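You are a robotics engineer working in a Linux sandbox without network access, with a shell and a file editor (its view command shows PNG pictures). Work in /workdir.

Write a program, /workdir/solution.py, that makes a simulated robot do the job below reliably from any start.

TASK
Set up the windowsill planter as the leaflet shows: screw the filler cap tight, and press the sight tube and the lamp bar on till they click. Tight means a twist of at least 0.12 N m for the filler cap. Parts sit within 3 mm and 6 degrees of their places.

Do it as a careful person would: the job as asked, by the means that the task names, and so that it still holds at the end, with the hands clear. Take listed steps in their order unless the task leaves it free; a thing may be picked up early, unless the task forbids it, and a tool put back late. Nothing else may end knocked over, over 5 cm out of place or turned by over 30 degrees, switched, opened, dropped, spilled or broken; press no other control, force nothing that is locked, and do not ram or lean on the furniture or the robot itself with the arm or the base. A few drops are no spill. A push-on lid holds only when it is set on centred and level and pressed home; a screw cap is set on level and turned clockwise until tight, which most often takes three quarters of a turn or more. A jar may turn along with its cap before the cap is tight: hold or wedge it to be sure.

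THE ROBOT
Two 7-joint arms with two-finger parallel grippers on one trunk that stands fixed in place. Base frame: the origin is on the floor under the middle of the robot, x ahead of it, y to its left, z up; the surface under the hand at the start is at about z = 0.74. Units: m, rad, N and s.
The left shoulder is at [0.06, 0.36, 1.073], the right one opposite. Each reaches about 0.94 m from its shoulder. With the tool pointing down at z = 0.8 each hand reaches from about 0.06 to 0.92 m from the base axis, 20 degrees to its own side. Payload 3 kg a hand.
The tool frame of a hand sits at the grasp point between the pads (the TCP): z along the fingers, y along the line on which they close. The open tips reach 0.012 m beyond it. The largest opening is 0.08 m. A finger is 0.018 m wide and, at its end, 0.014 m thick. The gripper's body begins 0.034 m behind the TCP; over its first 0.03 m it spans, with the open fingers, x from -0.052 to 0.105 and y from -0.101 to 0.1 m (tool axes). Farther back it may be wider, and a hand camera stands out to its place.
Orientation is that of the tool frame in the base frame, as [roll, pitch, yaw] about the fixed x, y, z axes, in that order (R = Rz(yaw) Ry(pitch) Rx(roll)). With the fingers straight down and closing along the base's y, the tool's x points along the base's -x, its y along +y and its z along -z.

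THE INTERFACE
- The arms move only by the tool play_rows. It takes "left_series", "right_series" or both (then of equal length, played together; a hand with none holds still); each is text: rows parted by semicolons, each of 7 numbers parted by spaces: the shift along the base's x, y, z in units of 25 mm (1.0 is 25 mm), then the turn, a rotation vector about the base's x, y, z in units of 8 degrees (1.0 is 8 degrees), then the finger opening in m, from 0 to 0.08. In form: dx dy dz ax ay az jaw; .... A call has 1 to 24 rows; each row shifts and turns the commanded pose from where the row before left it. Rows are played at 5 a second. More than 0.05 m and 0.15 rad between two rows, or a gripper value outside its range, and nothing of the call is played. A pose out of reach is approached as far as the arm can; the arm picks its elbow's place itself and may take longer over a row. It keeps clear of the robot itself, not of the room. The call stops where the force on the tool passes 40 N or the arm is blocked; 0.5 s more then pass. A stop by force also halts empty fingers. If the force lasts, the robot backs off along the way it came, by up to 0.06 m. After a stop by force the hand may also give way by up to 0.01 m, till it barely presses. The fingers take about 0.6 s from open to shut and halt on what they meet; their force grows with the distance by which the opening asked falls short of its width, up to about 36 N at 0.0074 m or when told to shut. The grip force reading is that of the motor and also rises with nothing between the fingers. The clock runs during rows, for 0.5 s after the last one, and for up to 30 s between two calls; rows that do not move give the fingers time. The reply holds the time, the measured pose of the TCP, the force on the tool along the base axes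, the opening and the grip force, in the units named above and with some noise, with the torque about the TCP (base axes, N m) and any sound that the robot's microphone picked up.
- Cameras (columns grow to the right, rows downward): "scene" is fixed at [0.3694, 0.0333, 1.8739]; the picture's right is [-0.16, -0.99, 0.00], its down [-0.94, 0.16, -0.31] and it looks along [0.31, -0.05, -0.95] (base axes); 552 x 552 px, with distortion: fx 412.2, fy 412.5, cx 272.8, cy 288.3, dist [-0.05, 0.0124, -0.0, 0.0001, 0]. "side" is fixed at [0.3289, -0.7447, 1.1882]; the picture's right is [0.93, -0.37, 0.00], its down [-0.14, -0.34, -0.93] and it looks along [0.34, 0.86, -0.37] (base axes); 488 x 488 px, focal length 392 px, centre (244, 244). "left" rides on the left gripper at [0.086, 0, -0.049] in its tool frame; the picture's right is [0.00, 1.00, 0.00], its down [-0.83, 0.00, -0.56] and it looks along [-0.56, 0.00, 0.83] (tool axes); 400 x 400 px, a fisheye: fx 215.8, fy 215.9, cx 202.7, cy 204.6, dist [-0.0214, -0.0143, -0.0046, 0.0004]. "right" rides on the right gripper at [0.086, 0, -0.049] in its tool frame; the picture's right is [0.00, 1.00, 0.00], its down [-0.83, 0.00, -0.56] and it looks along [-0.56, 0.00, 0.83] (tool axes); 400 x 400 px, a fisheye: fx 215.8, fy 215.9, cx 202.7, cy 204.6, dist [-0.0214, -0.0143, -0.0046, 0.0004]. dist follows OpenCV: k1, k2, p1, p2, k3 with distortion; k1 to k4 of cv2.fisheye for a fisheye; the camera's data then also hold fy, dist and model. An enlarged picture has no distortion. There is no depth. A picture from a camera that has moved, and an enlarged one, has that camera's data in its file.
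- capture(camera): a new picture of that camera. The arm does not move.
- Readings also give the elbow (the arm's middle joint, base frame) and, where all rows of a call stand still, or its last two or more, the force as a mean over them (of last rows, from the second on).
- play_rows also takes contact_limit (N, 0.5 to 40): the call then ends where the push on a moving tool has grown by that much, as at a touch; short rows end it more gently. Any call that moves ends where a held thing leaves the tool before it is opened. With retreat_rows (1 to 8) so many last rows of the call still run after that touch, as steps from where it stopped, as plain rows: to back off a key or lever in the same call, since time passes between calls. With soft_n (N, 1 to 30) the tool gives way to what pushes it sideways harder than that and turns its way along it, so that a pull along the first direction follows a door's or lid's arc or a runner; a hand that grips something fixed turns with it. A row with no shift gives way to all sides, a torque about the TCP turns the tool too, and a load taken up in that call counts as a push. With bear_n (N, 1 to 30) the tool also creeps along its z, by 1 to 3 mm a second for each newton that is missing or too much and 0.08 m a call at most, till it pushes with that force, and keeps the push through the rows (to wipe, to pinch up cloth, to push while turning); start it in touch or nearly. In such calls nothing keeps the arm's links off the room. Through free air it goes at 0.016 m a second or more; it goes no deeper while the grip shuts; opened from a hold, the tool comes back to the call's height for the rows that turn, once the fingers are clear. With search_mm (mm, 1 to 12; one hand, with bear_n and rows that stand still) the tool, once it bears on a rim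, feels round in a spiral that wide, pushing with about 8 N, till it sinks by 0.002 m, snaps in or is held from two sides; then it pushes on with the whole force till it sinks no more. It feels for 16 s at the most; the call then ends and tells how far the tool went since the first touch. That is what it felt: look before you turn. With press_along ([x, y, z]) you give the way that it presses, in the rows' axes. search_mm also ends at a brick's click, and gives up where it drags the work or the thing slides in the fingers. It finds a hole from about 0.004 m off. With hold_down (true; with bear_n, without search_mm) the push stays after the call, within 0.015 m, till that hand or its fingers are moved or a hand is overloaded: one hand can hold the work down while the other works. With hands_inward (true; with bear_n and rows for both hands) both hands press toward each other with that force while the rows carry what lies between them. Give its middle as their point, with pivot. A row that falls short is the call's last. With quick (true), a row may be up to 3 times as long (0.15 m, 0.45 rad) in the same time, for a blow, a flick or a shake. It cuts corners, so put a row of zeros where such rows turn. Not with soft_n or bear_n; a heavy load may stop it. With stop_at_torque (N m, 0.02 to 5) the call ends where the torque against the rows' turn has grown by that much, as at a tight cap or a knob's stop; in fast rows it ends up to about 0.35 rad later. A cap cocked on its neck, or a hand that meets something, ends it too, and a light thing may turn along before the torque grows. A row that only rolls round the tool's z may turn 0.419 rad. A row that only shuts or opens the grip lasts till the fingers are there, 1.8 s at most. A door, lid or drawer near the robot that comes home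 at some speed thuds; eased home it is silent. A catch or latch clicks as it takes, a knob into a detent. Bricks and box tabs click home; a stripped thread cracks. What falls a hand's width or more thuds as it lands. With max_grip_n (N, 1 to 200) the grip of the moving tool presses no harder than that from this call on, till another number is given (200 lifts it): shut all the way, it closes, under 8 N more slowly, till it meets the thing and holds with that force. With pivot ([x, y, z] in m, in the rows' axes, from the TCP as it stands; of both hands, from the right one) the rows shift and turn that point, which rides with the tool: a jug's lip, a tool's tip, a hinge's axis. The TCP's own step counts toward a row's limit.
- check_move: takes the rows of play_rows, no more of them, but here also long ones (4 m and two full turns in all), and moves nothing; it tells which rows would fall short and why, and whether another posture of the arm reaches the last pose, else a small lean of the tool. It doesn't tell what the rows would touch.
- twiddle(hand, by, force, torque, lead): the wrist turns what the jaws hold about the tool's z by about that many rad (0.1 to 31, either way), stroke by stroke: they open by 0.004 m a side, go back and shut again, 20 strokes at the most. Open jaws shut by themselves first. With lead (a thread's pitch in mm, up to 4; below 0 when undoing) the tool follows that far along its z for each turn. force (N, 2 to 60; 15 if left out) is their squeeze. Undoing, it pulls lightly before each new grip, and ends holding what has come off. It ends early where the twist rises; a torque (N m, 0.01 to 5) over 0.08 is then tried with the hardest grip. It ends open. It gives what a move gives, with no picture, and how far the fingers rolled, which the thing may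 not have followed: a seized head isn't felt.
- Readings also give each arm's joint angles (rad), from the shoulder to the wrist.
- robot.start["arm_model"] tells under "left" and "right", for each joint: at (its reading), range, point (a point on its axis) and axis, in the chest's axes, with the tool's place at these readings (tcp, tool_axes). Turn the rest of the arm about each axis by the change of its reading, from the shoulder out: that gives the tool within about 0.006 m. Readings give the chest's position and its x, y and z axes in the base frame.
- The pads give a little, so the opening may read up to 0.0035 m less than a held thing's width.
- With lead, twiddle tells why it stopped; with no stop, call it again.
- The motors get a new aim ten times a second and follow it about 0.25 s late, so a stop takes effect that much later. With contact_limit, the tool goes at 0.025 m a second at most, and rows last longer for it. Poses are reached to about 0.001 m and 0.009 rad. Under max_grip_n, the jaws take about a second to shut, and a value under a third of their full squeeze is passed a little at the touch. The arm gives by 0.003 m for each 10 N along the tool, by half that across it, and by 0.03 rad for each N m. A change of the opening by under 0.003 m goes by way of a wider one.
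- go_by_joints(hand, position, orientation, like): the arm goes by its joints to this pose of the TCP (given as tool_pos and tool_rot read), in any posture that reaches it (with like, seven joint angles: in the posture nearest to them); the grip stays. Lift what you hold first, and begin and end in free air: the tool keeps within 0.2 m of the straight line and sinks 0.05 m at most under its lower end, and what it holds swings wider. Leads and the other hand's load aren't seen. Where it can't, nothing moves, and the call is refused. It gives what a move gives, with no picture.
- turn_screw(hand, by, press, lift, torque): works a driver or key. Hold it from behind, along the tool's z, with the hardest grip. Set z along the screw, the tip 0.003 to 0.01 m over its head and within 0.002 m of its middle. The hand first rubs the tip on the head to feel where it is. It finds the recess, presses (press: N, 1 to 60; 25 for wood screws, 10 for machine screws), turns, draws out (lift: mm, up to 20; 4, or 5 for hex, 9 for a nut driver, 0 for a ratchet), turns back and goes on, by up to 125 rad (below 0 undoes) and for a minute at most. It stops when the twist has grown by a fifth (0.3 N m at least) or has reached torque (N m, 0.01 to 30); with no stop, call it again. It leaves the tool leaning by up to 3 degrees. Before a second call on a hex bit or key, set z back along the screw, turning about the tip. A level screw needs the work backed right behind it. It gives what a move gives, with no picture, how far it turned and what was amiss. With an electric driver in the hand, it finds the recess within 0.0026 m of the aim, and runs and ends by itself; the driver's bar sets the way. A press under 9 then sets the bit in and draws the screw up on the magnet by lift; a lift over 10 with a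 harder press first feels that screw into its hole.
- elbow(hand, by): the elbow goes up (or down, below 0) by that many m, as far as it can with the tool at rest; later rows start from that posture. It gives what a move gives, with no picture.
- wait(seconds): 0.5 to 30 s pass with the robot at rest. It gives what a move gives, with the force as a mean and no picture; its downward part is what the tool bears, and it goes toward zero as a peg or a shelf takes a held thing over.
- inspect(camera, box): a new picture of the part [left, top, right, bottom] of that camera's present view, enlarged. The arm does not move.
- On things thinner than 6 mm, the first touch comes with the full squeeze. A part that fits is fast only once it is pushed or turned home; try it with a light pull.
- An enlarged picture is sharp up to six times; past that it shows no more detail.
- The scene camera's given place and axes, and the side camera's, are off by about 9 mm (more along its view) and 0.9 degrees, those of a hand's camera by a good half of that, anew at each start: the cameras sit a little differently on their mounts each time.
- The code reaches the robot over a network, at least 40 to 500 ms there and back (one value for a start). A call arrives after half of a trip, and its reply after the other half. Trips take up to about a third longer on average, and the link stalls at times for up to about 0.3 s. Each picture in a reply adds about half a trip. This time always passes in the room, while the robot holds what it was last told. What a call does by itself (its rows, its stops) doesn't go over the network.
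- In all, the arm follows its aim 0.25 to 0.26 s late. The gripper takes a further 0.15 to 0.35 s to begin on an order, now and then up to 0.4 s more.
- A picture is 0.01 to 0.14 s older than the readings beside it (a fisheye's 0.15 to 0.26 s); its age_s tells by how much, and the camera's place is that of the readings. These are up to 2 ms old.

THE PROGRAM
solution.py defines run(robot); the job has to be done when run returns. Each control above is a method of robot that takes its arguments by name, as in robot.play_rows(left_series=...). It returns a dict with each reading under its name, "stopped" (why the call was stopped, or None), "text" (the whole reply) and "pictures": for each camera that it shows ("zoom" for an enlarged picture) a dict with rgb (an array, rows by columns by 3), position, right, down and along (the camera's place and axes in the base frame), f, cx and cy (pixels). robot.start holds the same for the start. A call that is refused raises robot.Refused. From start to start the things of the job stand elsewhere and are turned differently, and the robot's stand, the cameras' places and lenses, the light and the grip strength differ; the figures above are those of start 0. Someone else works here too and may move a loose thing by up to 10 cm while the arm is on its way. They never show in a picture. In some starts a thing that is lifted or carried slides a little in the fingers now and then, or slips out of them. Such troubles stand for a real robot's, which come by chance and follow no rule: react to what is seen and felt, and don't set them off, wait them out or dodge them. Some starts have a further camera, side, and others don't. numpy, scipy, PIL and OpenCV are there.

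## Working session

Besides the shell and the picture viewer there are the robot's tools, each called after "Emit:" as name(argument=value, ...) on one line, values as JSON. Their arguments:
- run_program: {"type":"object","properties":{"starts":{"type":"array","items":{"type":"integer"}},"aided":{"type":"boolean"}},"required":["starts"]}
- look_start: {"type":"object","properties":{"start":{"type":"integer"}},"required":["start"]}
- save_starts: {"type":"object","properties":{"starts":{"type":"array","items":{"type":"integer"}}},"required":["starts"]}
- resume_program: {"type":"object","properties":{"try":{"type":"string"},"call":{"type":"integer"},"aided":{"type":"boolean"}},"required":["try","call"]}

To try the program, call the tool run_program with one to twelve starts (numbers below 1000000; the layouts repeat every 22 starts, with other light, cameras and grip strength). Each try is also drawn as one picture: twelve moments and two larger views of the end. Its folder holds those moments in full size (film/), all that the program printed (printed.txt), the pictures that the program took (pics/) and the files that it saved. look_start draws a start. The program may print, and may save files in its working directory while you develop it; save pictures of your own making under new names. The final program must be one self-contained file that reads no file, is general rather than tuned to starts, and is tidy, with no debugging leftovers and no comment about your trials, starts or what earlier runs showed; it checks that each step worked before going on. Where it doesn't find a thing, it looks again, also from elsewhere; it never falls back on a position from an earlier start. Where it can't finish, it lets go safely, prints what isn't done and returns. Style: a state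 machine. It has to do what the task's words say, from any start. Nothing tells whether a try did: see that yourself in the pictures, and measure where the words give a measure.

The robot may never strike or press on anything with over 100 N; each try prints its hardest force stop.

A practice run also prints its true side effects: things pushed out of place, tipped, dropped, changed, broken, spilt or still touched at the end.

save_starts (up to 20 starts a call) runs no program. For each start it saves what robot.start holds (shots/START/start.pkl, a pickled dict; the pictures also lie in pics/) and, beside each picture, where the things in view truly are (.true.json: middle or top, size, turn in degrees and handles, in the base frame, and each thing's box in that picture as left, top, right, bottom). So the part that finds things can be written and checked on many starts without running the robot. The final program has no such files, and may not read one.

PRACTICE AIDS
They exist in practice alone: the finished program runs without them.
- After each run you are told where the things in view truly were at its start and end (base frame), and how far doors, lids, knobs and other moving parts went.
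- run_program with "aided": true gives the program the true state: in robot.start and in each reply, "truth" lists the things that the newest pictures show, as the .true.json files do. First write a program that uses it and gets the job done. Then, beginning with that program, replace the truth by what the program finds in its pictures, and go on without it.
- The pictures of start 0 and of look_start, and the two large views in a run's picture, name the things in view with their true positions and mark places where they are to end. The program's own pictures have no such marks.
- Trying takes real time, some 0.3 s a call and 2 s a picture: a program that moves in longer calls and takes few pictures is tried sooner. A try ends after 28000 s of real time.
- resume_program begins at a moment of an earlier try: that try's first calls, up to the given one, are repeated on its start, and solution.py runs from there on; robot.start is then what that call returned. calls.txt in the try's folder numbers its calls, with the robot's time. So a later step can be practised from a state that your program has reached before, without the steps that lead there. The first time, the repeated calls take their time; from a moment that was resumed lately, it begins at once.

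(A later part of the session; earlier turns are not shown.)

View /workdir/tmp/m1.png

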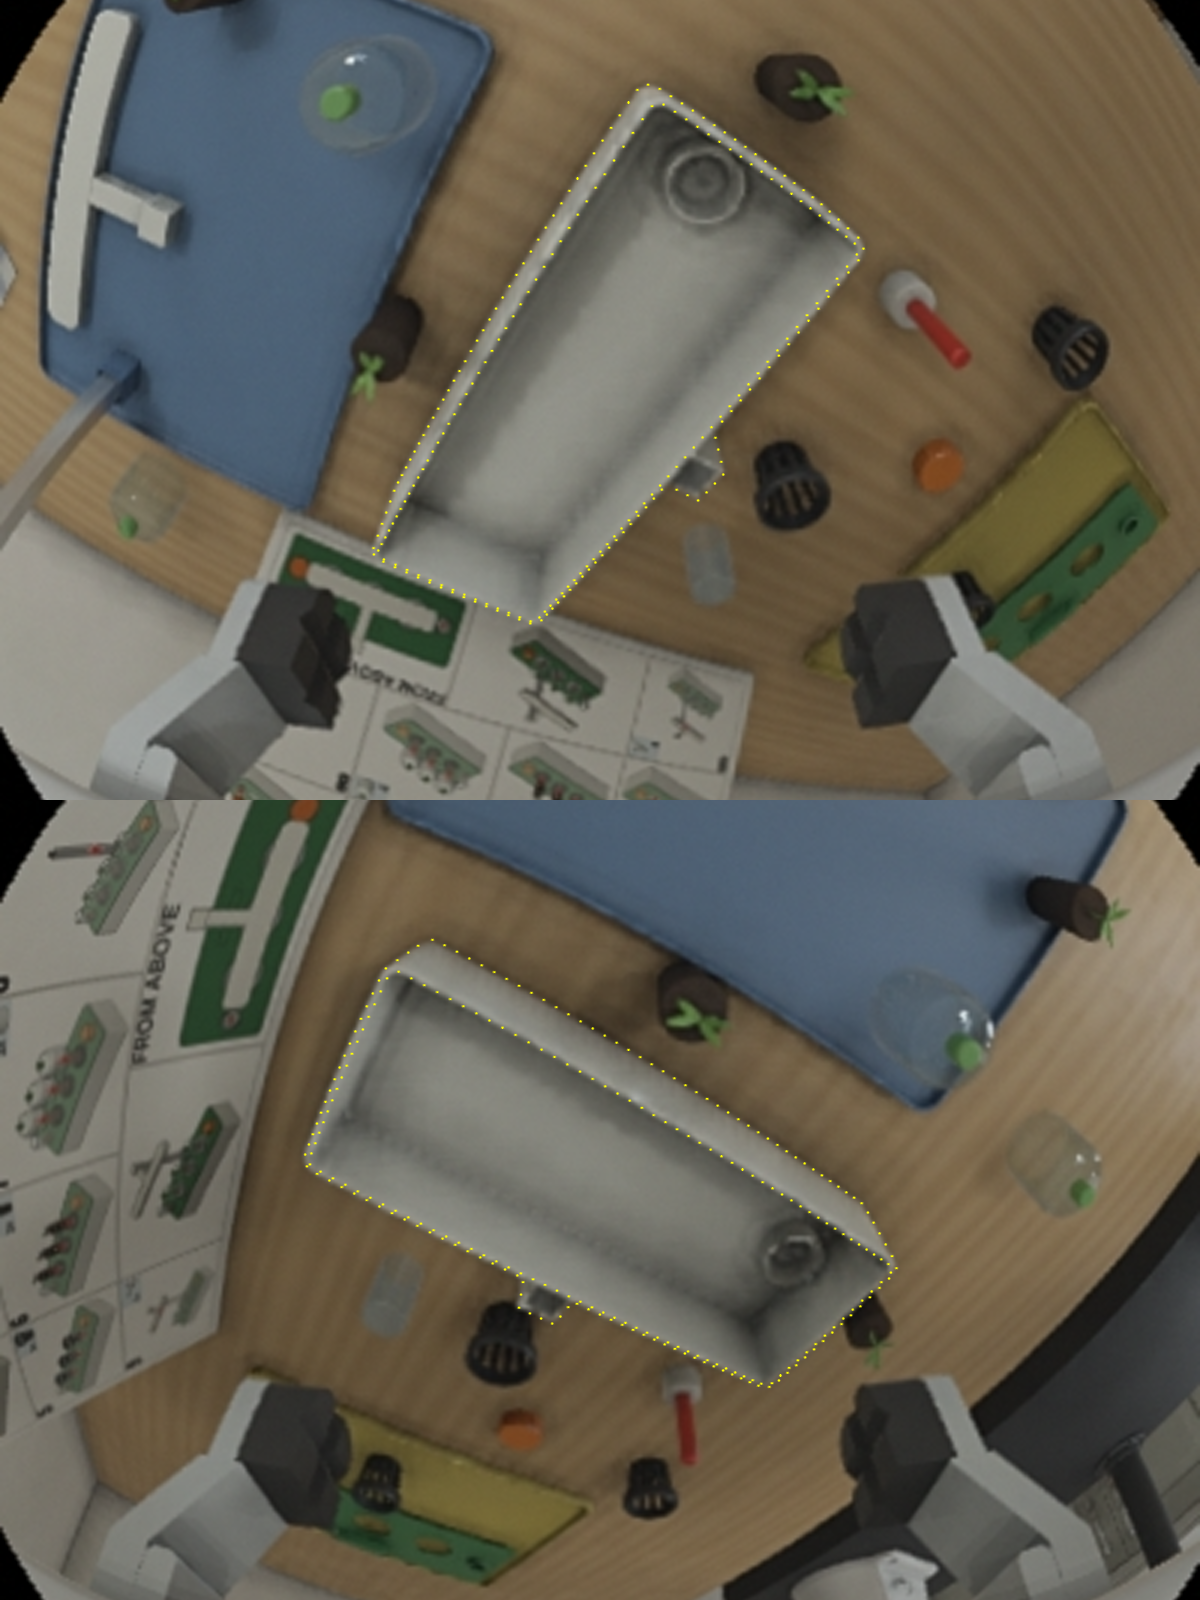

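```bash
cd /workdir; ls; ls dev tmp runs; wc -l dev/*.py; cat dev/a_head.py dev/b_shapes.py
```

```text
dev
pics
runs
shots
solution.py
start0
tmp
dev:
a_head.py
b_shapes.py
b_view.py
base0.py
collect1.py
d_arm.py
t_common.py
vis0.py

runs:
001_start0
004_start5
005_start1
006_start1
006_start8
007_start8
008_start1
009_start1
010_start8
011_start8
012_start8
013_start8
014_start8
015_start8
016_start8
017_start8
019_start22
020_start25
020_start26
020_start27
020_start29
020_start34
020_start36
020_start37
020_start38
020_start41
020_start43

tmp:
cal1.py
g3.py
geo.py
geo2.py
ik.py
lib.py
loop.py
m1.png
m2.png
mont.py
t_cal.py
tab.py
  100 dev/a_head.py
   84 dev/b_shapes.py
  201 dev/b_view.py
   58 dev/base0.py
   45 dev/collect1.py
  185 dev/d_arm.py
   41 dev/t_common.py
   83 dev/vis0.py
  797 total
"""Sets up the windowsill planter in the order of its leaflet.

Every part goes through the same states: find it, plan a grasp, pick it up, look at it in the
fingers, carry it, seat it and check it. Things are found by colour and then measured by fitting
their outlines to the pictures of the hand cameras, which are first calibrated on the tank.
"""
import itertools
from dataclasses import dataclass, field

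import cv2
import numpy as np

TABLE = 0.74
UP = np.array([0.0, 0.0, 1.0])
DOWN = np.diag([-1.0, 1.0, -1.0])
HANDS = ("left", "right")


class Trouble(Exception):
    """A step did not go as it should."""


# ---------------------------------------------------------------- geometry

def vec(*values):
    return np.array(values, float)


def unit(v):
    return v / (np.linalg.norm(v, axis=-1, keepdims=True) + 1e-12)


def norm(v):
    return float(np.linalg.norm(v))


def wrap(angle, period=2 * np.pi):
    return (angle + period / 2) % period - period / 2


def turn(rotvec):
    return cv2.Rodrigues(np.array(rotvec, float))[0]


def turn_of(rotation):
    """Rotation vector of a rotation by less than half a turn."""
    skew = vec(rotation[2, 1] - rotation[1, 2], rotation[0, 2] - rotation[2, 0],
               rotation[1, 0] - rotation[0, 1]) / 2
    return unit(skew) * np.arctan2(norm(skew), (np.trace(rotation) - 1) / 2)


def about_z(angle):
    return turn((0, 0, angle))


@dataclass
class Frame:
    """A rigid placement: origin p and axes R."""
    p: np.ndarray
    R: np.ndarray = field(default_factory=lambda: np.eye(3))

    def __matmul__(self, other):
        return Frame(self.p + self.R @ other.p, self.R @ other.R)

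    def out(self, points):
        return np.asarray(points) @ self.R.T + self.p

    def into(self, points):
        return (np.asarray(points) - self.p) @ self.R

    def inverse(self):
        return Frame(-self.R.T @ self.p, self.R.T)

    def moved(self, shift):
        return Frame(self.p + shift, self.R)

    def raised(self, height):
        return self.moved(height * UP)

    def nudged(self, step):
        """Shifted by step[:3] and turned by step[3:], both along its own axes."""
        return self @ Frame(step[:3], turn(step[3:]))

    @property
    def yaw(self):
        return float(np.arctan2(-self.R[0, 1], self.R[1, 1]))

    @property
    def tilt(self):
        return float(np.arccos(np.clip(self.R[2, 2], -1, 1)))


def upright(x, y, z, yaw=0.0):
    return Frame(vec(x, y, z), about_z(yaw))


def tool_axes(yaw, lean=0.0):
    """Fingers down; a positive lean swings them toward the hand camera's side."""
    return about_z(yaw) @ turn((0, lean, 0)) @ DOWN



# ---------------------------------------------------------------- shapes (sizes given in mm)

class Solid:
    """A convex upright piece: a rounded oblong whose sides step in with the height.

    The profile lists (height, inset). A solid without a colour is only a line to be seen.
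    """

    def __init__(self, colour, half, corner, profile, at=(0, 0)):
        self.colour = colour
        self.half, self.corner, self.at = vec(*half) / 1000, corner / 1000, vec(*at) / 1000
        self.profile = np.array(profile, float) / 1000
        self.low, self.high = self.profile[[0, -1], 0]
        self.points = np.vstack([self.loop(z, inset) for z, inset in self.profile])

    def loop(self, z, inset):
        angle = (np.arange(40) + 0.5) * np.pi / 20
        way = np.column_stack([np.cos(angle), np.sin(angle)])
        corner = max(self.corner - inset, 0)
        flat = self.at + np.sign(way) * (self.half - inset - corner) + corner * way
        return np.column_stack([flat, np.full(len(flat), z)])

    def side_distance(self, points):
        past = np.abs(points[..., :2] - self.at) - self.half + self.corner
        return np.linalg.norm(np.maximum(past, 0), axis=-1) + np.minimum(past.max(-1), 0) - self.corner

    def distance(self, points):
        side = self.side_distance(points)
        height = np.maximum(self.low - points[..., 2], points[..., 2] - self.high)
        return np.hypot(np.maximum(side, 0), np.maximum(height, 0)) + np.minimum(np.maximum(side, height), 0)


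def turned(colour, *profile, at=(0, 0)):
    """A round piece from its (height, radius) pairs."""
    widest = max(radius for _, radius in profile)
    return Solid(colour, (widest, widest), widest, [(z, widest - radius) for z, radius in profile], at)


def block(colour, half, low, high, at=(0, 0), corner=0.5):
    return Solid(colour, half, corner, [(low, 0), (high, 0)], at)


WELL, NECK, SOCKET, FIN, LAMP_BLOCK = (-124, -7.5), (124, -7.5), (0, 72), (0, 34), (0, 43.2)
HOLES = ((-70, -7.5), (0, -7.5), (70, -7.5))

SHAPES = {
    "tank": [Solid("white", (150, 58), 7, [(0, 2), (2, 0), (60, 0), (61, 0.7)]),
             block("white", (11.3, 11.3), 0, 54, SOCKET),
             block(None, (147, 55), 61, 61, corner=4)],
    "float": [turned("white", (0, 11.5), (1, 13.3), (3, 14), (17, 14), (19, 13.3), (20, 11.5)),
              turned("red", (20, 6), (78.5, 6), (80, 4.8))],
    "deck": [block("green", (150, 58), 6, 11, corner=7),
             block("green", (30, 6), 11, 24, FIN, corner=3),
             turned("green", (11, 12), (19, 12), at=WELL),
             turned("green", (11, 13), (21, 13), at=NECK),
             *[turned(None, (11, 21.4), at=hole) for hole in HOLES]],
    "cap": [turned("orange", (0, 17.6), (15, 17.6), (16, 16.3)), turned(None, (16, 16.3))],
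    "tube": [turned("clear", (0, 15), (48.5, 15), (50, 14))],
    "pot": [turned("dark", (0, 16), (33, 20)), turned("dark", (33, 23.5), (41.3, 23.5), (42, 22.8)),
            turned(None, (42, 19.5))],
    "seedling": [turned("dark", (0, 13), (47.5, 15.5))],
    "dome": [turned("clear", (0, 27.5), (44, 27.5), (50, 23), (54, 12)),
             turned("leaf", (54, 7.2), (62.7, 7.2), (64, 6))],
    "post": [block("metal", (8, 8), 0, 190), block("dark", (5, 5), 190, 203)],
    "bar": [block("white", (110, 18), 0, 14, (0, -36.5), corner=7),
            block("white", (9, 26), 3, 14, (0, 7)),
            block("white", (11.3, 11.3), 0, 18, LAMP_BLOCK)],
}
LEAVES = turned("leaf", (47.5, 16), (68, 16))


def hand_solids(opening):
    """The gripper as blocks in a frame whose z points back from the TCP, x away from the camera."""
    gap = opening * 500
    fingers = [solid for side in (-1, 1) for solid in (
        block("hand", (9, 7), -12.3, 9, (0, side * (gap + 7))),
        block("hand", (10.5, 10), 9, 34, (0, side * (gap + 17.5))))]
    return fingers + [block("hand", (24, 102), 34, 112, corner=10),
                      block("hand", (14, 17), 42, 82, (38, 0))]


BACKWARD = Frame(np.zeros(3), DOWN)
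```

```bash
cd /workdir; cat dev/b_view.py; cat dev/d_arm.py
```

```text
# ---------------------------------------------------------------- measuring by outlines

class View:
    """A picture and the place of its camera, corrected by what is known of the mount."""

    def __init__(self, picture, mount=np.zeros(6)):
        self.rgb = np.asarray(picture["rgb"], np.float32)
        u, _, vt = np.linalg.svd(np.array([picture[key] for key in ("right", "down", "along")], float).T)
        self.given = Frame(vec(*picture["position"]), u @ vt)
        self.camera = self.given.nudged(mount)
        self.focal = vec(picture["f"], picture.get("fy", picture["f"]))
        self.centre = vec(picture["cx"], picture["cy"])
        self.size = vec(*self.rgb.shape[1::-1])
        self.fisheye = picture.get("model") == "fisheye"
        self.bend = vec(*picture.get("dist", np.zeros(5)))
        self.smooth = cv2.GaussianBlur(self.rgb, (0, 0), 0.8)
        self.screens = []

    def project(self, points):
        local = self.camera.into(points)
        if self.fisheye:
            side = np.linalg.norm(local[..., :2], axis=-1, keepdims=True) + 1e-12
            angle = np.arctan2(side, local[..., 2:])
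            spread = np.polyval([*self.bend[3::-1], 1], np.minimum(angle, 1.5) ** 2)
            flat = local[..., :2] / side * angle * spread
        else:
            flat = local[..., :2] / np.maximum(local[..., 2:], 1e-3)
            square = np.minimum(np.sum(flat ** 2, -1, keepdims=True), 2)
            flat = flat * np.polyval([*self.bend[[4, 1, 0]], 1], square)
        return flat * self.focal + self.centre

    def pixel(self, point):
        """The width of a pixel at a point."""
        return norm(point - self.camera.p) / self.focal[0]

    def shows(self, pixels):
        inside = np.all((pixels > 3) & (pixels < self.size - 4), axis=-1)
        if self.fisheye:
            inside &= np.linalg.norm(pixels - self.centre, axis=-1) < 0.6 * self.size[0]
        return inside

    def edge_field(self, blur):
        """Strength (0 to 1) and doubled direction of the edge at each pixel."""
        soft = cv2.GaussianBlur(self.rgb, (0, 0), blur)
        gx, gy = (cv2.Sobel(soft, -1, *order) * blur / 8 for order in ((1, 0), (0, 1)))
        faint = 0.02 * (soft.mean(2) + 30)
        total = np.sum(gx * gx + gy * gy, 2) + faint ** 2
        return np.dstack([np.sum(gx * gx - gy * gy, 2) / total, 2 * np.sum(gx * gy, 2) / total])


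def sample(image, pixels):
    pixels = pixels.astype(np.float32)
    return cv2.remap(image, pixels[..., 0], pixels[..., 1], cv2.INTER_LINEAR, borderMode=cv2.BORDER_REPLICATE)


class Shadow:
    """The convex patch that a solid covers as seen from a camera."""

    def __init__(self, solid, frame, camera):
        self.eye = camera.p
        self.points = frame.out(solid.points)
        rays = unit(self.points - self.eye)
        ahead = unit(rays.mean(0))
        across = unit(np.cross(ahead, vec(0.6, 0.79, 0.1)))
        flat = rays @ np.array([across, np.cross(ahead, across)]).T / np.maximum(rays @ ahead, 0.02)[:, None]
        self.rim = cv2.convexHull(flat.astype(np.float32), returnPoints=False)[:, 0]
        self.rays = rays[self.rim]
        walls = unit(np.cross(self.rays, np.roll(self.rays, -1, 0)))
        self.walls = walls * -np.sign(walls @ ahead)[:, None]

    def covers(self, points, margin):
        return np.max((points - self.eye) @ self.walls.T, axis=1) < margin

    def border(self, spacing):
        """Points along the rim, that angle apart, and the rim's direction at each."""
        steps = np.linalg.norm(np.roll(self.rays, -1, 0) - self.rays, axis=1)
        ends = np.cumsum(steps)
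        along = np.arange(spacing / 2, ends[-1], spacing)
        index = np.searchsorted(ends, along)
        start = self.points[self.rim]
        run = (np.roll(start, -1, 0) - start)[index]
        return start[index] + run * (1 - (ends[index] - along) / steps[index])[:, None], unit(run)


def outline(view, solids, frame):
    """The visible edges of a shape: points in its own frame, their pixels and their normals."""
    shadows = [Shadow(solid, frame, view.camera) for solid in solids]
    length = sum(np.linalg.norm(np.diff(shadow.rays, axis=0), axis=1).sum() for shadow in shadows)
    screens = [Shadow(solid, place, view.camera) for solid, place in view.screens]
    points, runs = [], []
    for solid, shadow in zip(solids, shadows):
        border, run = shadow.border(max(length / 260, 1.5 / view.focal[0]))
        keep = view.shows(view.project(border))
        for other, patch in zip(solids, shadows):
            hides = other.colour == solid.colour or (other.high > solid.high and other.colour != "clear")
            if other is not solid and other.colour and hides:
                keep &= ~patch.covers(border, 0.0005)
        for patch in screens:
            keep &= ~patch.covers(border, 0.0015)
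        points.append(border[keep])
        runs.append(run[keep])
    points, runs = np.vstack(points), np.vstack(runs)
    pixels = view.project(points)
    tangents = unit(view.project(points + 1e-4 * runs) - pixels)
    return frame.into(points), pixels, tangents[:, ::-1] * (1, -1)


def match(view, solids, frame, ranges):
    """Tries a shape at all nudges within ranges (6-vectors); gives the best frame and its edge score."""
    points, pixels, normals = outline(view, solids, frame)
    if len(points) < 12:
        return frame, 0.0
    slopes = [(view.project(frame.nudged(1e-3 * reach).out(points)) - pixels) / 1e-3 for reach in ranges]
    spans = [np.abs(slope).max() for slope in slopes]
    blur = max(1.0, (np.prod(spans) / 500) ** (1 / len(spans)), max(spans) / 25)
    steps = [np.linspace(-1, 1, 2 * int(np.ceil(span / blur)) + 1) for span in spans]
    shares = np.array(list(itertools.product(*steps)))
    tried = pixels + np.tensordot(shares, slopes, 1)
    doubled = np.column_stack([normals[:, 0] ** 2 - normals[:, 1] ** 2, 2 * normals.prod(1)])
    scores = np.mean(np.sum(sample(view.edge_field(blur), tried) * doubled, 2), 1)
    best = np.argmax(scores - 0.02 * np.sum(shares ** 2, 1))
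    return frame.nudged(shares[best] @ ranges), float(scores[best])


def edges_near(view, pixels, normals, reach):
    """The nearest clear edge along each normal: its pixel and a weight."""
    steps = np.arange(-reach - 1.5, reach + 1.51, 0.5)
    line = pixels[:, None] + steps[:, None] * normals[:, None]
    along = (normals[:, ::-1] * (1, -1))[:, None]
    colours = sum(sample(view.smooth, line + k * along) for k in (-2, -1, 0, 1, 2)) / 5
    slope = np.linalg.norm(colours[:, 2:] - colours[:, :-2], axis=2)
    before, here, after = slope[:, :-2], slope[:, 1:-1], slope[:, 2:]
    offsets = steps[2:-2]
    worth = (here >= before) * (here > after) * np.minimum(here, 20) * np.exp(-(offsets / reach) ** 2)
    pick = np.arange(len(pixels)), worth.argmax(1)
    between = 0.25 * (before - after) / np.minimum(before - 2 * here + after, -1e-6)
    strength = here[pick] / (0.012 * (colours.mean((1, 2)) + 30))
    weight = (worth[pick] > 0) * np.clip((strength - 1) / 2, 0, 1)
    return pixels + (offsets[pick[1]] + np.clip(between[pick], -0.5, 0.5))[:, None] * normals, weight


def refine(views, solids, frame, spread, firsts=None, mount=None):
    """Fits a shape's outline to the edges in the views, within the spread of each of its six freedoms.

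    firsts are separate first guesses for the views. A mount, where given, is fitted too, in place.
    Gives the frame and the share of the outline that lies on an edge.
    """
    loose = np.concatenate([spread, np.zeros(0) if mount is None else MOUNT_SPREAD]) + 1e-7
    state = np.concatenate([np.zeros(6), np.zeros(0) if mount is None else mount])
    support = 0.0

    def placed(values):
        if mount is not None:
            for view in views:
                view.camera = view.given.nudged(values[6:])
        return frame.nudged(values[:6])

    for number, reach in enumerate((0.003, 0.002, 0.0013, 0.001, 0.001)):
        now, seen = placed(state), []
        for index, view in enumerate(views):
            points, pixels, normals = outline(view, solids, firsts[index] if firsts and not number else now)
            if len(points) >= 8:
                size = view.pixel(now.out(points.mean(0)))
                span = max(reach / size, reach * 1500)
                found, weight = edges_near(view, pixels, normals, span)
                seen.append((view, points, found, normals / span, weight, np.full(len(points), span * size)))
        if not seen:
            return frame, 0.0

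        def misfit(values):
            at = placed(values)
            return np.concatenate([np.sum((view.project(at.out(points)) - found) * normals, 1)
                                   for view, points, found, normals, *_ in seen])

        weight, scale = (np.concatenate(column) for column in list(zip(*seen))[4:])
        error = misfit(state)
        slopes = np.column_stack([(misfit(state + 1e-5 * way) - error) / 1e-5 for way in np.eye(len(state))])
        trust = weight * 40 * len(seen) / len(weight) * (scale / 0.0004) ** 2
        step = np.zeros(len(state))
        for round_ in range(8):
            robust = trust if firsts and number + round_ == 0 else trust / (1 + ((error + slopes @ step) / 0.45) ** 2) ** 2
            normal = slopes.T @ (slopes * robust[:, None]) + np.diag(loose ** -2.0)
            step = -np.linalg.solve(normal, slopes.T @ (robust * error) + state / loose ** 2)
        state += step
        support = float(np.mean(np.minimum(2 * weight, 1) * (np.abs(error + slopes @ step) < 0.6)))
    if mount is not None:
        mount[:] = state[6:]
    return placed(state), support


def freedoms(x=0.0, y=0.0, z=0.0, roll=0.0, pitch=0.0, yaw=0.0):
    return vec(x, y, z, roll, pitch, yaw)


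def each_of(spread):
    return np.diag(spread)[spread > 0]


MOUNT_SPREAD = freedoms(0.005, 0.005, 0.007, 0.012, 0.012, 0.012)

# ---------------------------------------------------------------- arms

CAMERA_AT = vec(0.086, 0, -0.049)
CAMERA_ALONG = vec(-0.562, 0, 0.827)
UPPER_ARM, FOREARM = np.hypot(0.316, 0.0825), np.hypot(0.384, 0.0825)
WRIST_BACK, WRIST_ASIDE = 0.2075, 0.088


@dataclass
class Pose:
    """A tool frame with its heading counted through whole turns, as the wrist winds."""
    frame: Frame
    heading: float

    @staticmethod
    def of(frame, near):
        return Pose(frame, near + wrap(frame.yaw - near))

    @staticmethod
    def at(point, heading, lean=0.0):
        return Pose(Frame(np.array(point, float), tool_axes(heading, lean)), heading)

    @property
    def p(self):
        return self.frame.p

    def moved(self, shift):
        return Pose(self.frame.moved(shift), self.heading)

    def raised(self, height):
        return self.moved(height * UP)

    def level(self, z):
        return self.raised(z - self.p[2])

    def toward(self, goal, share):
        start, end = (about_z(-pose.heading) @ pose.frame.R for pose in (self, goal))
        heading = self.heading + share * (goal.heading - self.heading)
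        axes = about_z(heading) @ turn(share * turn_of(end @ start.T)) @ start
        return Pose(Frame(self.p + share * (goal.p - self.p), axes), heading)

    def steps_to(self, goal, shift, angle):
        start, end = (about_z(-pose.heading) @ pose.frame.R for pose in (self, goal))
        swing = np.hypot(goal.heading - self.heading, 1.4 * norm(turn_of(end @ start.T)))
        count = int(np.ceil(max(norm(goal.p - self.p) / shift, swing / angle, 1e-9)))
        return [self.toward(goal, (i + 1) / count) for i in range(count)]


def row_between(start, end, jaw):
    numbers = [*(end.p - start.p) / 0.025,
               *turn_of(end.frame.R @ start.frame.R.T) / np.radians(8), jaw]
    return " ".join(f"{number:.6f}" for number in numbers)


def read_frame(reply, hand):
    roll, pitch, yaw = reply[hand + "_tool_rot"]
    return Frame(vec(*reply[hand + "_tool_pos"]),
                 about_z(yaw) @ turn((0, pitch, 0)) @ turn((roll, 0, 0)))


class Arm:
    """One arm: keeps the commanded pose, plays paths and knows what it can reach."""

    def __init__(self, robot, name):
        self.robot, self.name = robot, name
        self.side = 1 if name == "left" else -1
        model = robot.start["arm_model"][name]
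        self.shoulder = vec(*robot.start["chest position"]) + model["point"][0]
        self.limits = np.array(model["range"])
        self.reply, self.heard = robot.start, ""
        self.aim = Pose.of(read_frame(self.reply, name), 0.0)
        self.jaw = min(self.width, 0.08)
        self.mount = np.zeros(6)
        self.home = Pose.at((0.29, 0.57 * self.side, 1.05), 0.3 * self.side)

    @property
    def pose(self):
        return Pose.of(read_frame(self.reply, self.name), self.aim.heading)

    @property
    def width(self):
        return self.reply[self.name + "_grip_width"]

    @property
    def force(self):
        return vec(*self.reply[self.name + "_ft_force"])

    @property
    def moment(self):
        return vec(*self.reply[self.name + "_moment"])

    def bearing(self, point):
        return float(np.arctan2(*(point - self.shoulder)[1::-1]))

    def headings(self, point, first=0.0, step=np.radians(10)):
        """The headings first + k * step that the last joint allows over a point."""
        low, high = np.sort(self.limits[6] * self.side) + self.bearing(point)
        return first + step * np.arange(np.ceil((low - first) / step), (high - first) / step)

    def posture(self, poses):
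        """Elbow-up posture for each pose: (room to the nearest limit, elbow, wrist).

        The room is in metres of stretch; a radian of a joint counts as a tenth of a metre.
        """
        point = np.array([pose.p for pose in poses])
        axes = np.array([pose.frame.R for pose in poses])
        heading = np.array([pose.heading for pose in poses])
        along = axes[:, :, 2]
        flange = point - WRIST_BACK * along - self.shoulder
        aside = unit(np.cross(along, np.cross(UP, flange)))
        for _ in range(12):
            wrist = flange - WRIST_ASIDE * aside
            far = np.linalg.norm(wrist, axis=1)
            ahead = unit(wrist * (1, 1, 0))
            span = np.clip(far, 0.1, UPPER_ARM + FOREARM - 1e-4)
            rise = np.arcsin(wrist[:, 2] / far)
            upper = rise + np.arccos((UPPER_ARM**2 + span**2 - FOREARM**2) / (2 * UPPER_ARM * span))
            fore = rise - np.arccos((FOREARM**2 + span**2 - UPPER_ARM**2) / (2 * FOREARM * span)) - 0.212
            forearm = ahead * np.cos(fore)[:, None] + UP * np.sin(fore)[:, None]
            left = np.cross(UP, ahead)
            hinge = np.cross(forearm, along) + 1e-3 * left
            hinge = unit(hinge * np.sign(np.sum(hinge * left, 1))[:, None])
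            wanted = unit(np.cross(along, hinge))
            unsettled = np.linalg.norm(wanted - aside, axis=1)
            aside = unit(aside + wanted)
        roll = np.arccos(np.clip(np.sum(hinge * left, 1), -1, 1))
        bend = np.arctan2(np.sum(forearm * aside, 1), np.sum(forearm * along, 1))
        twist = np.arctan2(np.sum(axes[:, :, 1] * -aside, 1), np.sum(axes[:, :, 0] * -aside, 1))
        winding = heading - np.arctan2(ahead[:, 1], ahead[:, 0])
        twist = (winding + wrap(twist - winding)) * self.side
        angles = np.min([twist - self.limits[6, 0] - 0.15, self.limits[6, 1] - twist - 0.15,
                         self.limits[1, 1] - (np.pi / 2 - upper - 0.255) - 0.02, bend + 0.3,
                         1.3 - roll, 0.3 - 3 * unsettled], axis=0)
        room = np.min([UPPER_ARM + FOREARM - far, far - 0.21, 0.1 * angles], axis=0)
        elbow = UPPER_ARM * (ahead * np.cos(upper)[:, None] + UP * np.sin(upper)[:, None])
        return room, elbow + self.shoulder, wrist + self.shoulder

    def confirms(self, poses):
        """Asks the robot whether it can go through these poses, without moving."""
        path = [self.aim]
        for pose in poses:
            path += path[-1].steps_to(pose, 1.0, 1.0)
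        rows = [row_between(a, b, self.jaw) for a, b in zip(path, path[1:])]
        try:
            reply = self.robot.check_move(**{self.name + "_series": ";".join(rows[:24])})
        except self.robot.Refused:
            return True
        return "fall short" not in reply["text"]

    def play(self, poses, **options):
        """Plays a row for each pose. Gives False where the arm stopped or fell short."""
        for first in range(0, len(poses), 24):
            path = [self.aim] + poses[first:first + 24]
            rows = ";".join(row_between(a, b, self.jaw) for a, b in zip(path, path[1:]))
            self.reply = self.robot.play_rows(**{self.name + "_series": rows}, **options)
            self.heard += str(self.reply.get("heard", ""))
            self.aim = path[-1]
            short = "out of reach" in self.reply["text"]
            if self.reply["stopped"] or short:
                self.catch_up(path, short)
                return False
            if "bear_n" in options:
                self.aim = self.aim.level(self.pose.p[2] - 0.0003 * max(self.force[2], 0))
        return True

    def catch_up(self, path, short):
        """After a stop the commanded pose lies on the path, as far as the tool got."""
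        here = read_frame(self.reply, self.name)
        passed = [a.toward(b, share) for a, b in zip(path, path[1:]) for share in np.linspace(0, 1, 21)]
        self.aim = min(passed, key=lambda pose: norm(pose.p - here.p)
                       + 0.05 * norm(pose.frame.R - here.R))
        if short or norm(self.aim.p - here.p) > 0.004:
            self.aim = self.pose

    def go(self, *goals, speed=0.2, rest=0, **options):
        """Straight through the goals at that speed, then so many rows at rest."""
        poses = [self.aim]
        for goal in goals:
            poses += poses[-1].steps_to(goal, speed / 5, 0.14)
        return self.play(poses[1:] + poses[-1:] * rest, **options)

    def set_jaw(self, width, **options):
        self.jaw = float(np.clip(width, 0, 0.08))
        self.play([self.aim], **options)
```

```bash
cd /workdir; cat dev/t_common.py tmp/lib.py tmp/t_cal.py tmp/tab.py tmp/mont.py; cat dev/collect1.py
```

```text
import pickle
np.set_printoptions(suppress=True, precision=4, linewidth=170)
def arms_of(robot, headings=(0, 0)):
    if "arm_model" not in robot.start:
        old = pickle.load(open("/workdir/shots/1/start.pkl", "rb"))
        robot.start["arm_model"] = old["arm_model"]
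    arms = [Arm(robot, h) for h in HANDS]
    for a, h in zip(arms, headings):
        a.aim = Pose.of(a.aim.frame, h)
    return arms
def say(a, tag=""):
    L = a.reply
    extra = [l for l in L['text'].split('\n') if not l.startswith(('time_s','left_','right_','chest','stops so','stopped in','left joints','right joints'))]
    print(f"{tag} t={L['time_s']:.1f}", a.name[0], a.pose.p, 'h%.2f' % a.pose.heading, 'e', np.round((a.pose.p - a.aim.p) * 1000, 1), 'F', a.force, 'M', a.moment, 'w', a.width, (L['stopped'] or '')[:70], extra or '', L.get('heard', '-'))
def tell(robot, *names):
    T = robot.capture(camera='scene')['truth']
    print('   TRUTH', [(t['name'].split()[-1], t['centre'], t['yaw'], t['tilt'], t['foot_top_z']) for t in T if t['name'].split()[-1] in names])
def zoom(a, P, half):
    f = a.pose.frame; c = f.out(CAMERA_AT)
    A = f.R @ np.array([[0,1,0],[-.827,0,-.562],[-.562,0,.827]]).T
    v = A.T @ (np.array(P) - c); th = np.arctan2(np.hypot(v[0], v[1]), v[2]); u = v[:2] / np.hypot(v[0], v[1]) * th * 215.8 + [202.7, 204.6]
    r = half / np.linalg.norm(v) * 215.8
    box = np.clip([u[0]-r, u[1]-r, u[0]+r, u[1]+r], 0, 399).astype(int).tolist()
    return a.robot.inspect(camera=a.name, box=box)['pictures']['zoom']
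def over(a, p, yaw, z=.93, lean=0):
    if a.aim.p[2] < z: a.go(a.aim.level(z), speed=.12)
    a.go(Pose.at((p[0], p[1], z), yaw, lean))
def pick(a, p, yaw, jaw, z=.93, lean=0):
    a.jaw = jaw; over(a, p, yaw, z, lean)
    a.go(Pose.at(vec(*p) + .008 * UP, yaw, lean), speed=.12); a.go(Pose.at(p, yaw, lean), speed=.02)
    a.set_jaw(0); say(a, 'picked')
import builtins
def print(*a, **k):
    with open('log.txt', 'a') as f: builtins.print(*a, file=f, **k)
import signal, os
def _late(*_):
    import traceback
    print('WATCHDOG', ''.join(traceback.format_stack()[-6:])); os._exit(3)
signal.signal(signal.SIGALRM, _late); signal.alarm(900)
import pickle,glob,json,sys,time,os
os.chdir('/workdir'); sys.path.insert(0,'tmp')
from mont import mont
for _f in sorted(glob.glob('dev/[a-f]_*.py')): exec(compile(open(_f).read(),_f,'exec'))
np.set_printoptions(suppress=True,precision=2,linewidth=170)
SETS={22:'019',34:'020',36:'020',38:'020',43:'020'}
def data(s):
    D=pickle.load(open(f'runs/{SETS[s]}_start{s}/data.pkl','rb'))
    for d in D: d['pic']['rgb']=cv2.imdecode(d['jpg'],1)
    return D
def load(f):
    d=json.load(open(f[:-4]+'.json')); d['rgb']=cv2.imread(f)[:,:,::-1].copy(); return d
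def kind_of(t): return t['name'].split()[-1]
def true_frame(t):
    f=upright(*t['centre'][:2],t['foot_top_z'][0],np.radians(t['yaw']))
    return f@Frame(vec(0,-.0126,0)) if kind_of(t)=='tank' else f
def draw(v,items,k=2):
    im=cv2.resize(v.rgb[:,:,::-1].astype(np.uint8),None,fx=k,fy=k,interpolation=cv2.INTER_CUBIC)
    for solids,f in items:
        for u in outline(v,solids,f)[1]: cv2.circle(im,tuple(np.round(((u+.5)*k-.5)*16).astype(int).tolist()),10,(0,255,255),-1,cv2.LINE_AA,4)
    return im
def views_of(ds,mount=np.zeros(6)):
    out=[]
    for d in ds:
        v=View(d['pic'],mount); v.screens=[(s,Frame(*d['tool'])@BACKWARD) for s in hand_solids(d['width'])]; out.append(v)
    return out
def calib(D,hand,show=False):
    tank=[true_frame(t) for t in D[0]['truth'] if kind_of(t)=='tank'][0]
    V=views_of([d for d in D if d['tag']=='cal' and d['hand']==hand]); S=SHAPES['tank']; fs=[]
    for v in V:
        f,sc=match(v,S,tank,each_of(freedoms(.02,.02,yaw=.05))); f,su=refine([v],S,f,freedoms(.01,.01,.01,.02,.02,.05)); fs.append(f)
    m=np.zeros(6); f,su=refine(V,S,fs[0].raised(TABLE-fs[0].p[2]) if 0 else upright(*fs[0].p[:2],TABLE,fs[0].yaw),freedoms(.02,.02,yaw=.05),fs,m)
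    if show: print(hand,'mount',m*1000,'tank err',(f.p-tank.p)*1000,'yaw %.2f'%np.degrees(f.yaw),'sup %.2f'%su)
    return m,f,V
exec(open('/workdir/tmp/lib.py').read())
for s in SETS:
    D=data(s); t=time.time()
    for h in HANDS: m,f,V=calib(D,h,True)
print(time.time()-t)
w=[d for d in D if d['tag'] in('wide','zoom')][:2]; print([d['pic']['along'] for d in w],[d['pic']['right'] for d in w])
mont([draw(v,[(SHAPES['tank'],f)],3)[200:1000] for v in V[:2]],'tmp/m1.png',1)
import json,glob,pickle,numpy as np,collections
def truth(s):
    T={}
    for f in glob.glob(f'shots/{s}/pics/*.true.json'):
        for t in json.load(open(f))['things']:
            T[(t['name'],tuple(t['centre']))]=t
    return list(T.values())
if __name__=='__main__':
  for s in range(22):
    T=truth(s); d=collections.defaultdict(list)
    for t in T: d[t['name']].append(t)
    st=pickle.load(open(f'shots/{s}/start.pkl','rb'))
    print(s,len(T),'L',st['left_tool_pos'],'R',st['right_tool_pos'],'chest',st['chest position'], 'cam',np.round(st['pictures']['scene']['position'],2),st['pictures']['scene']['f'], list(st['pictures']))
    print('   ',' | '.join(f"{n.split()[-1]} "+' '.join(f"({t['centre'][0]:.2f},{t['centre'][1]:.2f}"+(f",{t['yaw']:.0f}" if n in('planter tank','planter deck','lamp post','lamp bar') else '')+(f",z{t['foot_top_z'][0]}" if n in ('planter tank','planter deck') else '')+(f" TILT{t['tilt']}" if t['tilt'] else '')+")" for t in d[n]) for n in sorted(d)))
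  S=collections.defaultdict(set)
  for s in range(22):
    for t in truth(s): S[t['name']].add(tuple(t['size']))
  print(S)
import sys,cv2,numpy as np
def mont(files,out,cols=3,size=None,crop=None):
    ims=[]
    for f in files:
        im=cv2.imread(f) if isinstance(f,str) else f
        if crop: im=im[crop[1]:crop[3],crop[0]:crop[2]]
        if size: im=cv2.resize(im,(size,int(size*im.shape[0]/im.shape[1])),interpolation=cv2.INTER_CUBIC if size>im.shape[1] else cv2.INTER_AREA)
        ims.append(im)
    h=max(i.shape[0] for i in ims); w=max(i.shape[1] for i in ims)
    rows=(len(ims)+cols-1)//cols
    M=np.zeros((rows*h,cols*w,3),np.uint8)
    for k,i in enumerate(ims):
        M[k//cols*h:k//cols*h+i.shape[0],k%cols*w:k%cols*w+i.shape[1]]=i
    cv2.imwrite(out,M)
if __name__=='__main__':
    mont(sys.argv[4:],sys.argv[1],int(sys.argv[2]),int(sys.argv[3]) or None)
def run(robot):
    L, R = arms_of(robot); D = []
    keep = lambda tag, pic, **k: D.append(dict(tag=tag, pic={n: v for n, v in pic.items() if n != 'rgb'}, jpg=cv2.imencode('.png', pic['rgb'])[1], **k))
    for a in (L, R):
        a.go(a.aim.level(max(a.aim.p[2], 1.0)), a.home); say(a)
    r = robot.capture(camera='scene'); pic = r['pictures']['scene']; T = r['truth']; keep('scene', pic, truth=T)
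    A = np.array([pic['right'], pic['down'], pic['along']]).T
    def px(P):
        v = (np.array(P) - pic['position']) @ A; u = v[..., :2] / v[..., 2:]; q = (u * u).sum(-1, keepdims=True); k = pic.get('dist', [0] * 5)
        return u * (1 + k[0] * q + k[1] * q * q) * pic['f'] + (pic['cx'], pic['cy'])
    H, W = pic['rgb'].shape[:2]
    for x in (.47, .87):
        for y in (-.36, .08, .52):
            u = px([(x + i * .21, y + j * .23, .76) for i in (-1, 1) for j in (-1, 1)])
            lo, hi = u.min(0), u.max(0); s = min((hi - lo).max(), W); lo = np.clip((lo + hi - s) / 2, 0, W - s)
            keep('tile', robot.inspect(camera='scene', box=[int(v) for v in (*lo, *(lo + s))])['pictures']['zoom'])
    tank = [t for t in T if t['name'] == 'planter tank'][0]
    def look(a, P, z, heading, lean):
        # camera straight over P when lean = -0.597, else aimed at P
        Rm = tool_axes(heading, lean); al = Rm @ CAMERA_ALONG
        c = vec(*P) + al * (z - P[2]) / al[2]
        return Pose(Frame(c - Rm @ CAMERA_AT, Rm), heading)
    for a in (L, R):
        P = vec(*tank['centre'])
        for dh, lean, z in ((0, 0, 1.06), (np.pi / 2, 0, 1.06), (-np.pi / 2, 0, 1.06), (0, -.3, 1.08), (-a.side * np.pi, .1, 1.08)):
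            g = look(a, P, z, a.bearing(P) + dh, lean)
            while a.posture([g])[0][0] < .01 or g.p[0] > .74: g = g.moved(.02 * unit((a.shoulder - g.p) * (1, 1, 0)))
            a.go(g, rest=3); say(a, 'cal'); r = robot.capture(camera=a.name); keep('cal', r['pictures'][a.name], hand=a.name, tool=(a.pose.p, a.pose.frame.R), width=a.width)
        post = vec(*[t for t in T if t['name'] == 'lamp post'][0]['centre'])
        for t in T:
            P = vec(*t['centre'])
            if (P[1] > .03) != (a is L) or 'tank' in t['name'] or 'tray' in t['name']: continue
            for k, (dh, z) in enumerate(((0, 1.04), (-a.side * np.pi / 2, .94))):
                g = look(a, P, z + (.08 if 'post' in t['name'] else 0), a.bearing(P) + dh, 0)
                while a.posture([g])[0][0] < .01 or g.p[0] > post[0] - .04: g = g.moved(.02 * unit((a.shoulder - g.p) * (1, 1, 0)))
                if norm((g.p - post)[:2]) < .19: g = g.level(max(g.p[2], .99))
                a.go(a.aim.level(max(a.aim.p[2], .99)), g.level(max(g.p[2], .99)), g, rest=3)
                if a.reply['stopped']: say(a, 'STOP')
                info = dict(hand=a.name, tool=(a.pose.p, a.pose.frame.R), width=a.width, thing=t, k=k)
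                if k == 0:
                    r = robot.capture(camera=a.name); keep('wide', r['pictures'][a.name], truth=r['truth'], **info)
                keep('zoom', zoom(a, P, max(t['size']) * .5 + .025), **info)
        a.go(a.aim.level(max(a.aim.p[2], 1.0)), a.home)
    r = robot.capture(camera='scene'); keep('scene', r['pictures']['scene'], truth=r['truth'])
    pickle.dump(D, open('data.pkl', 'wb'))
```

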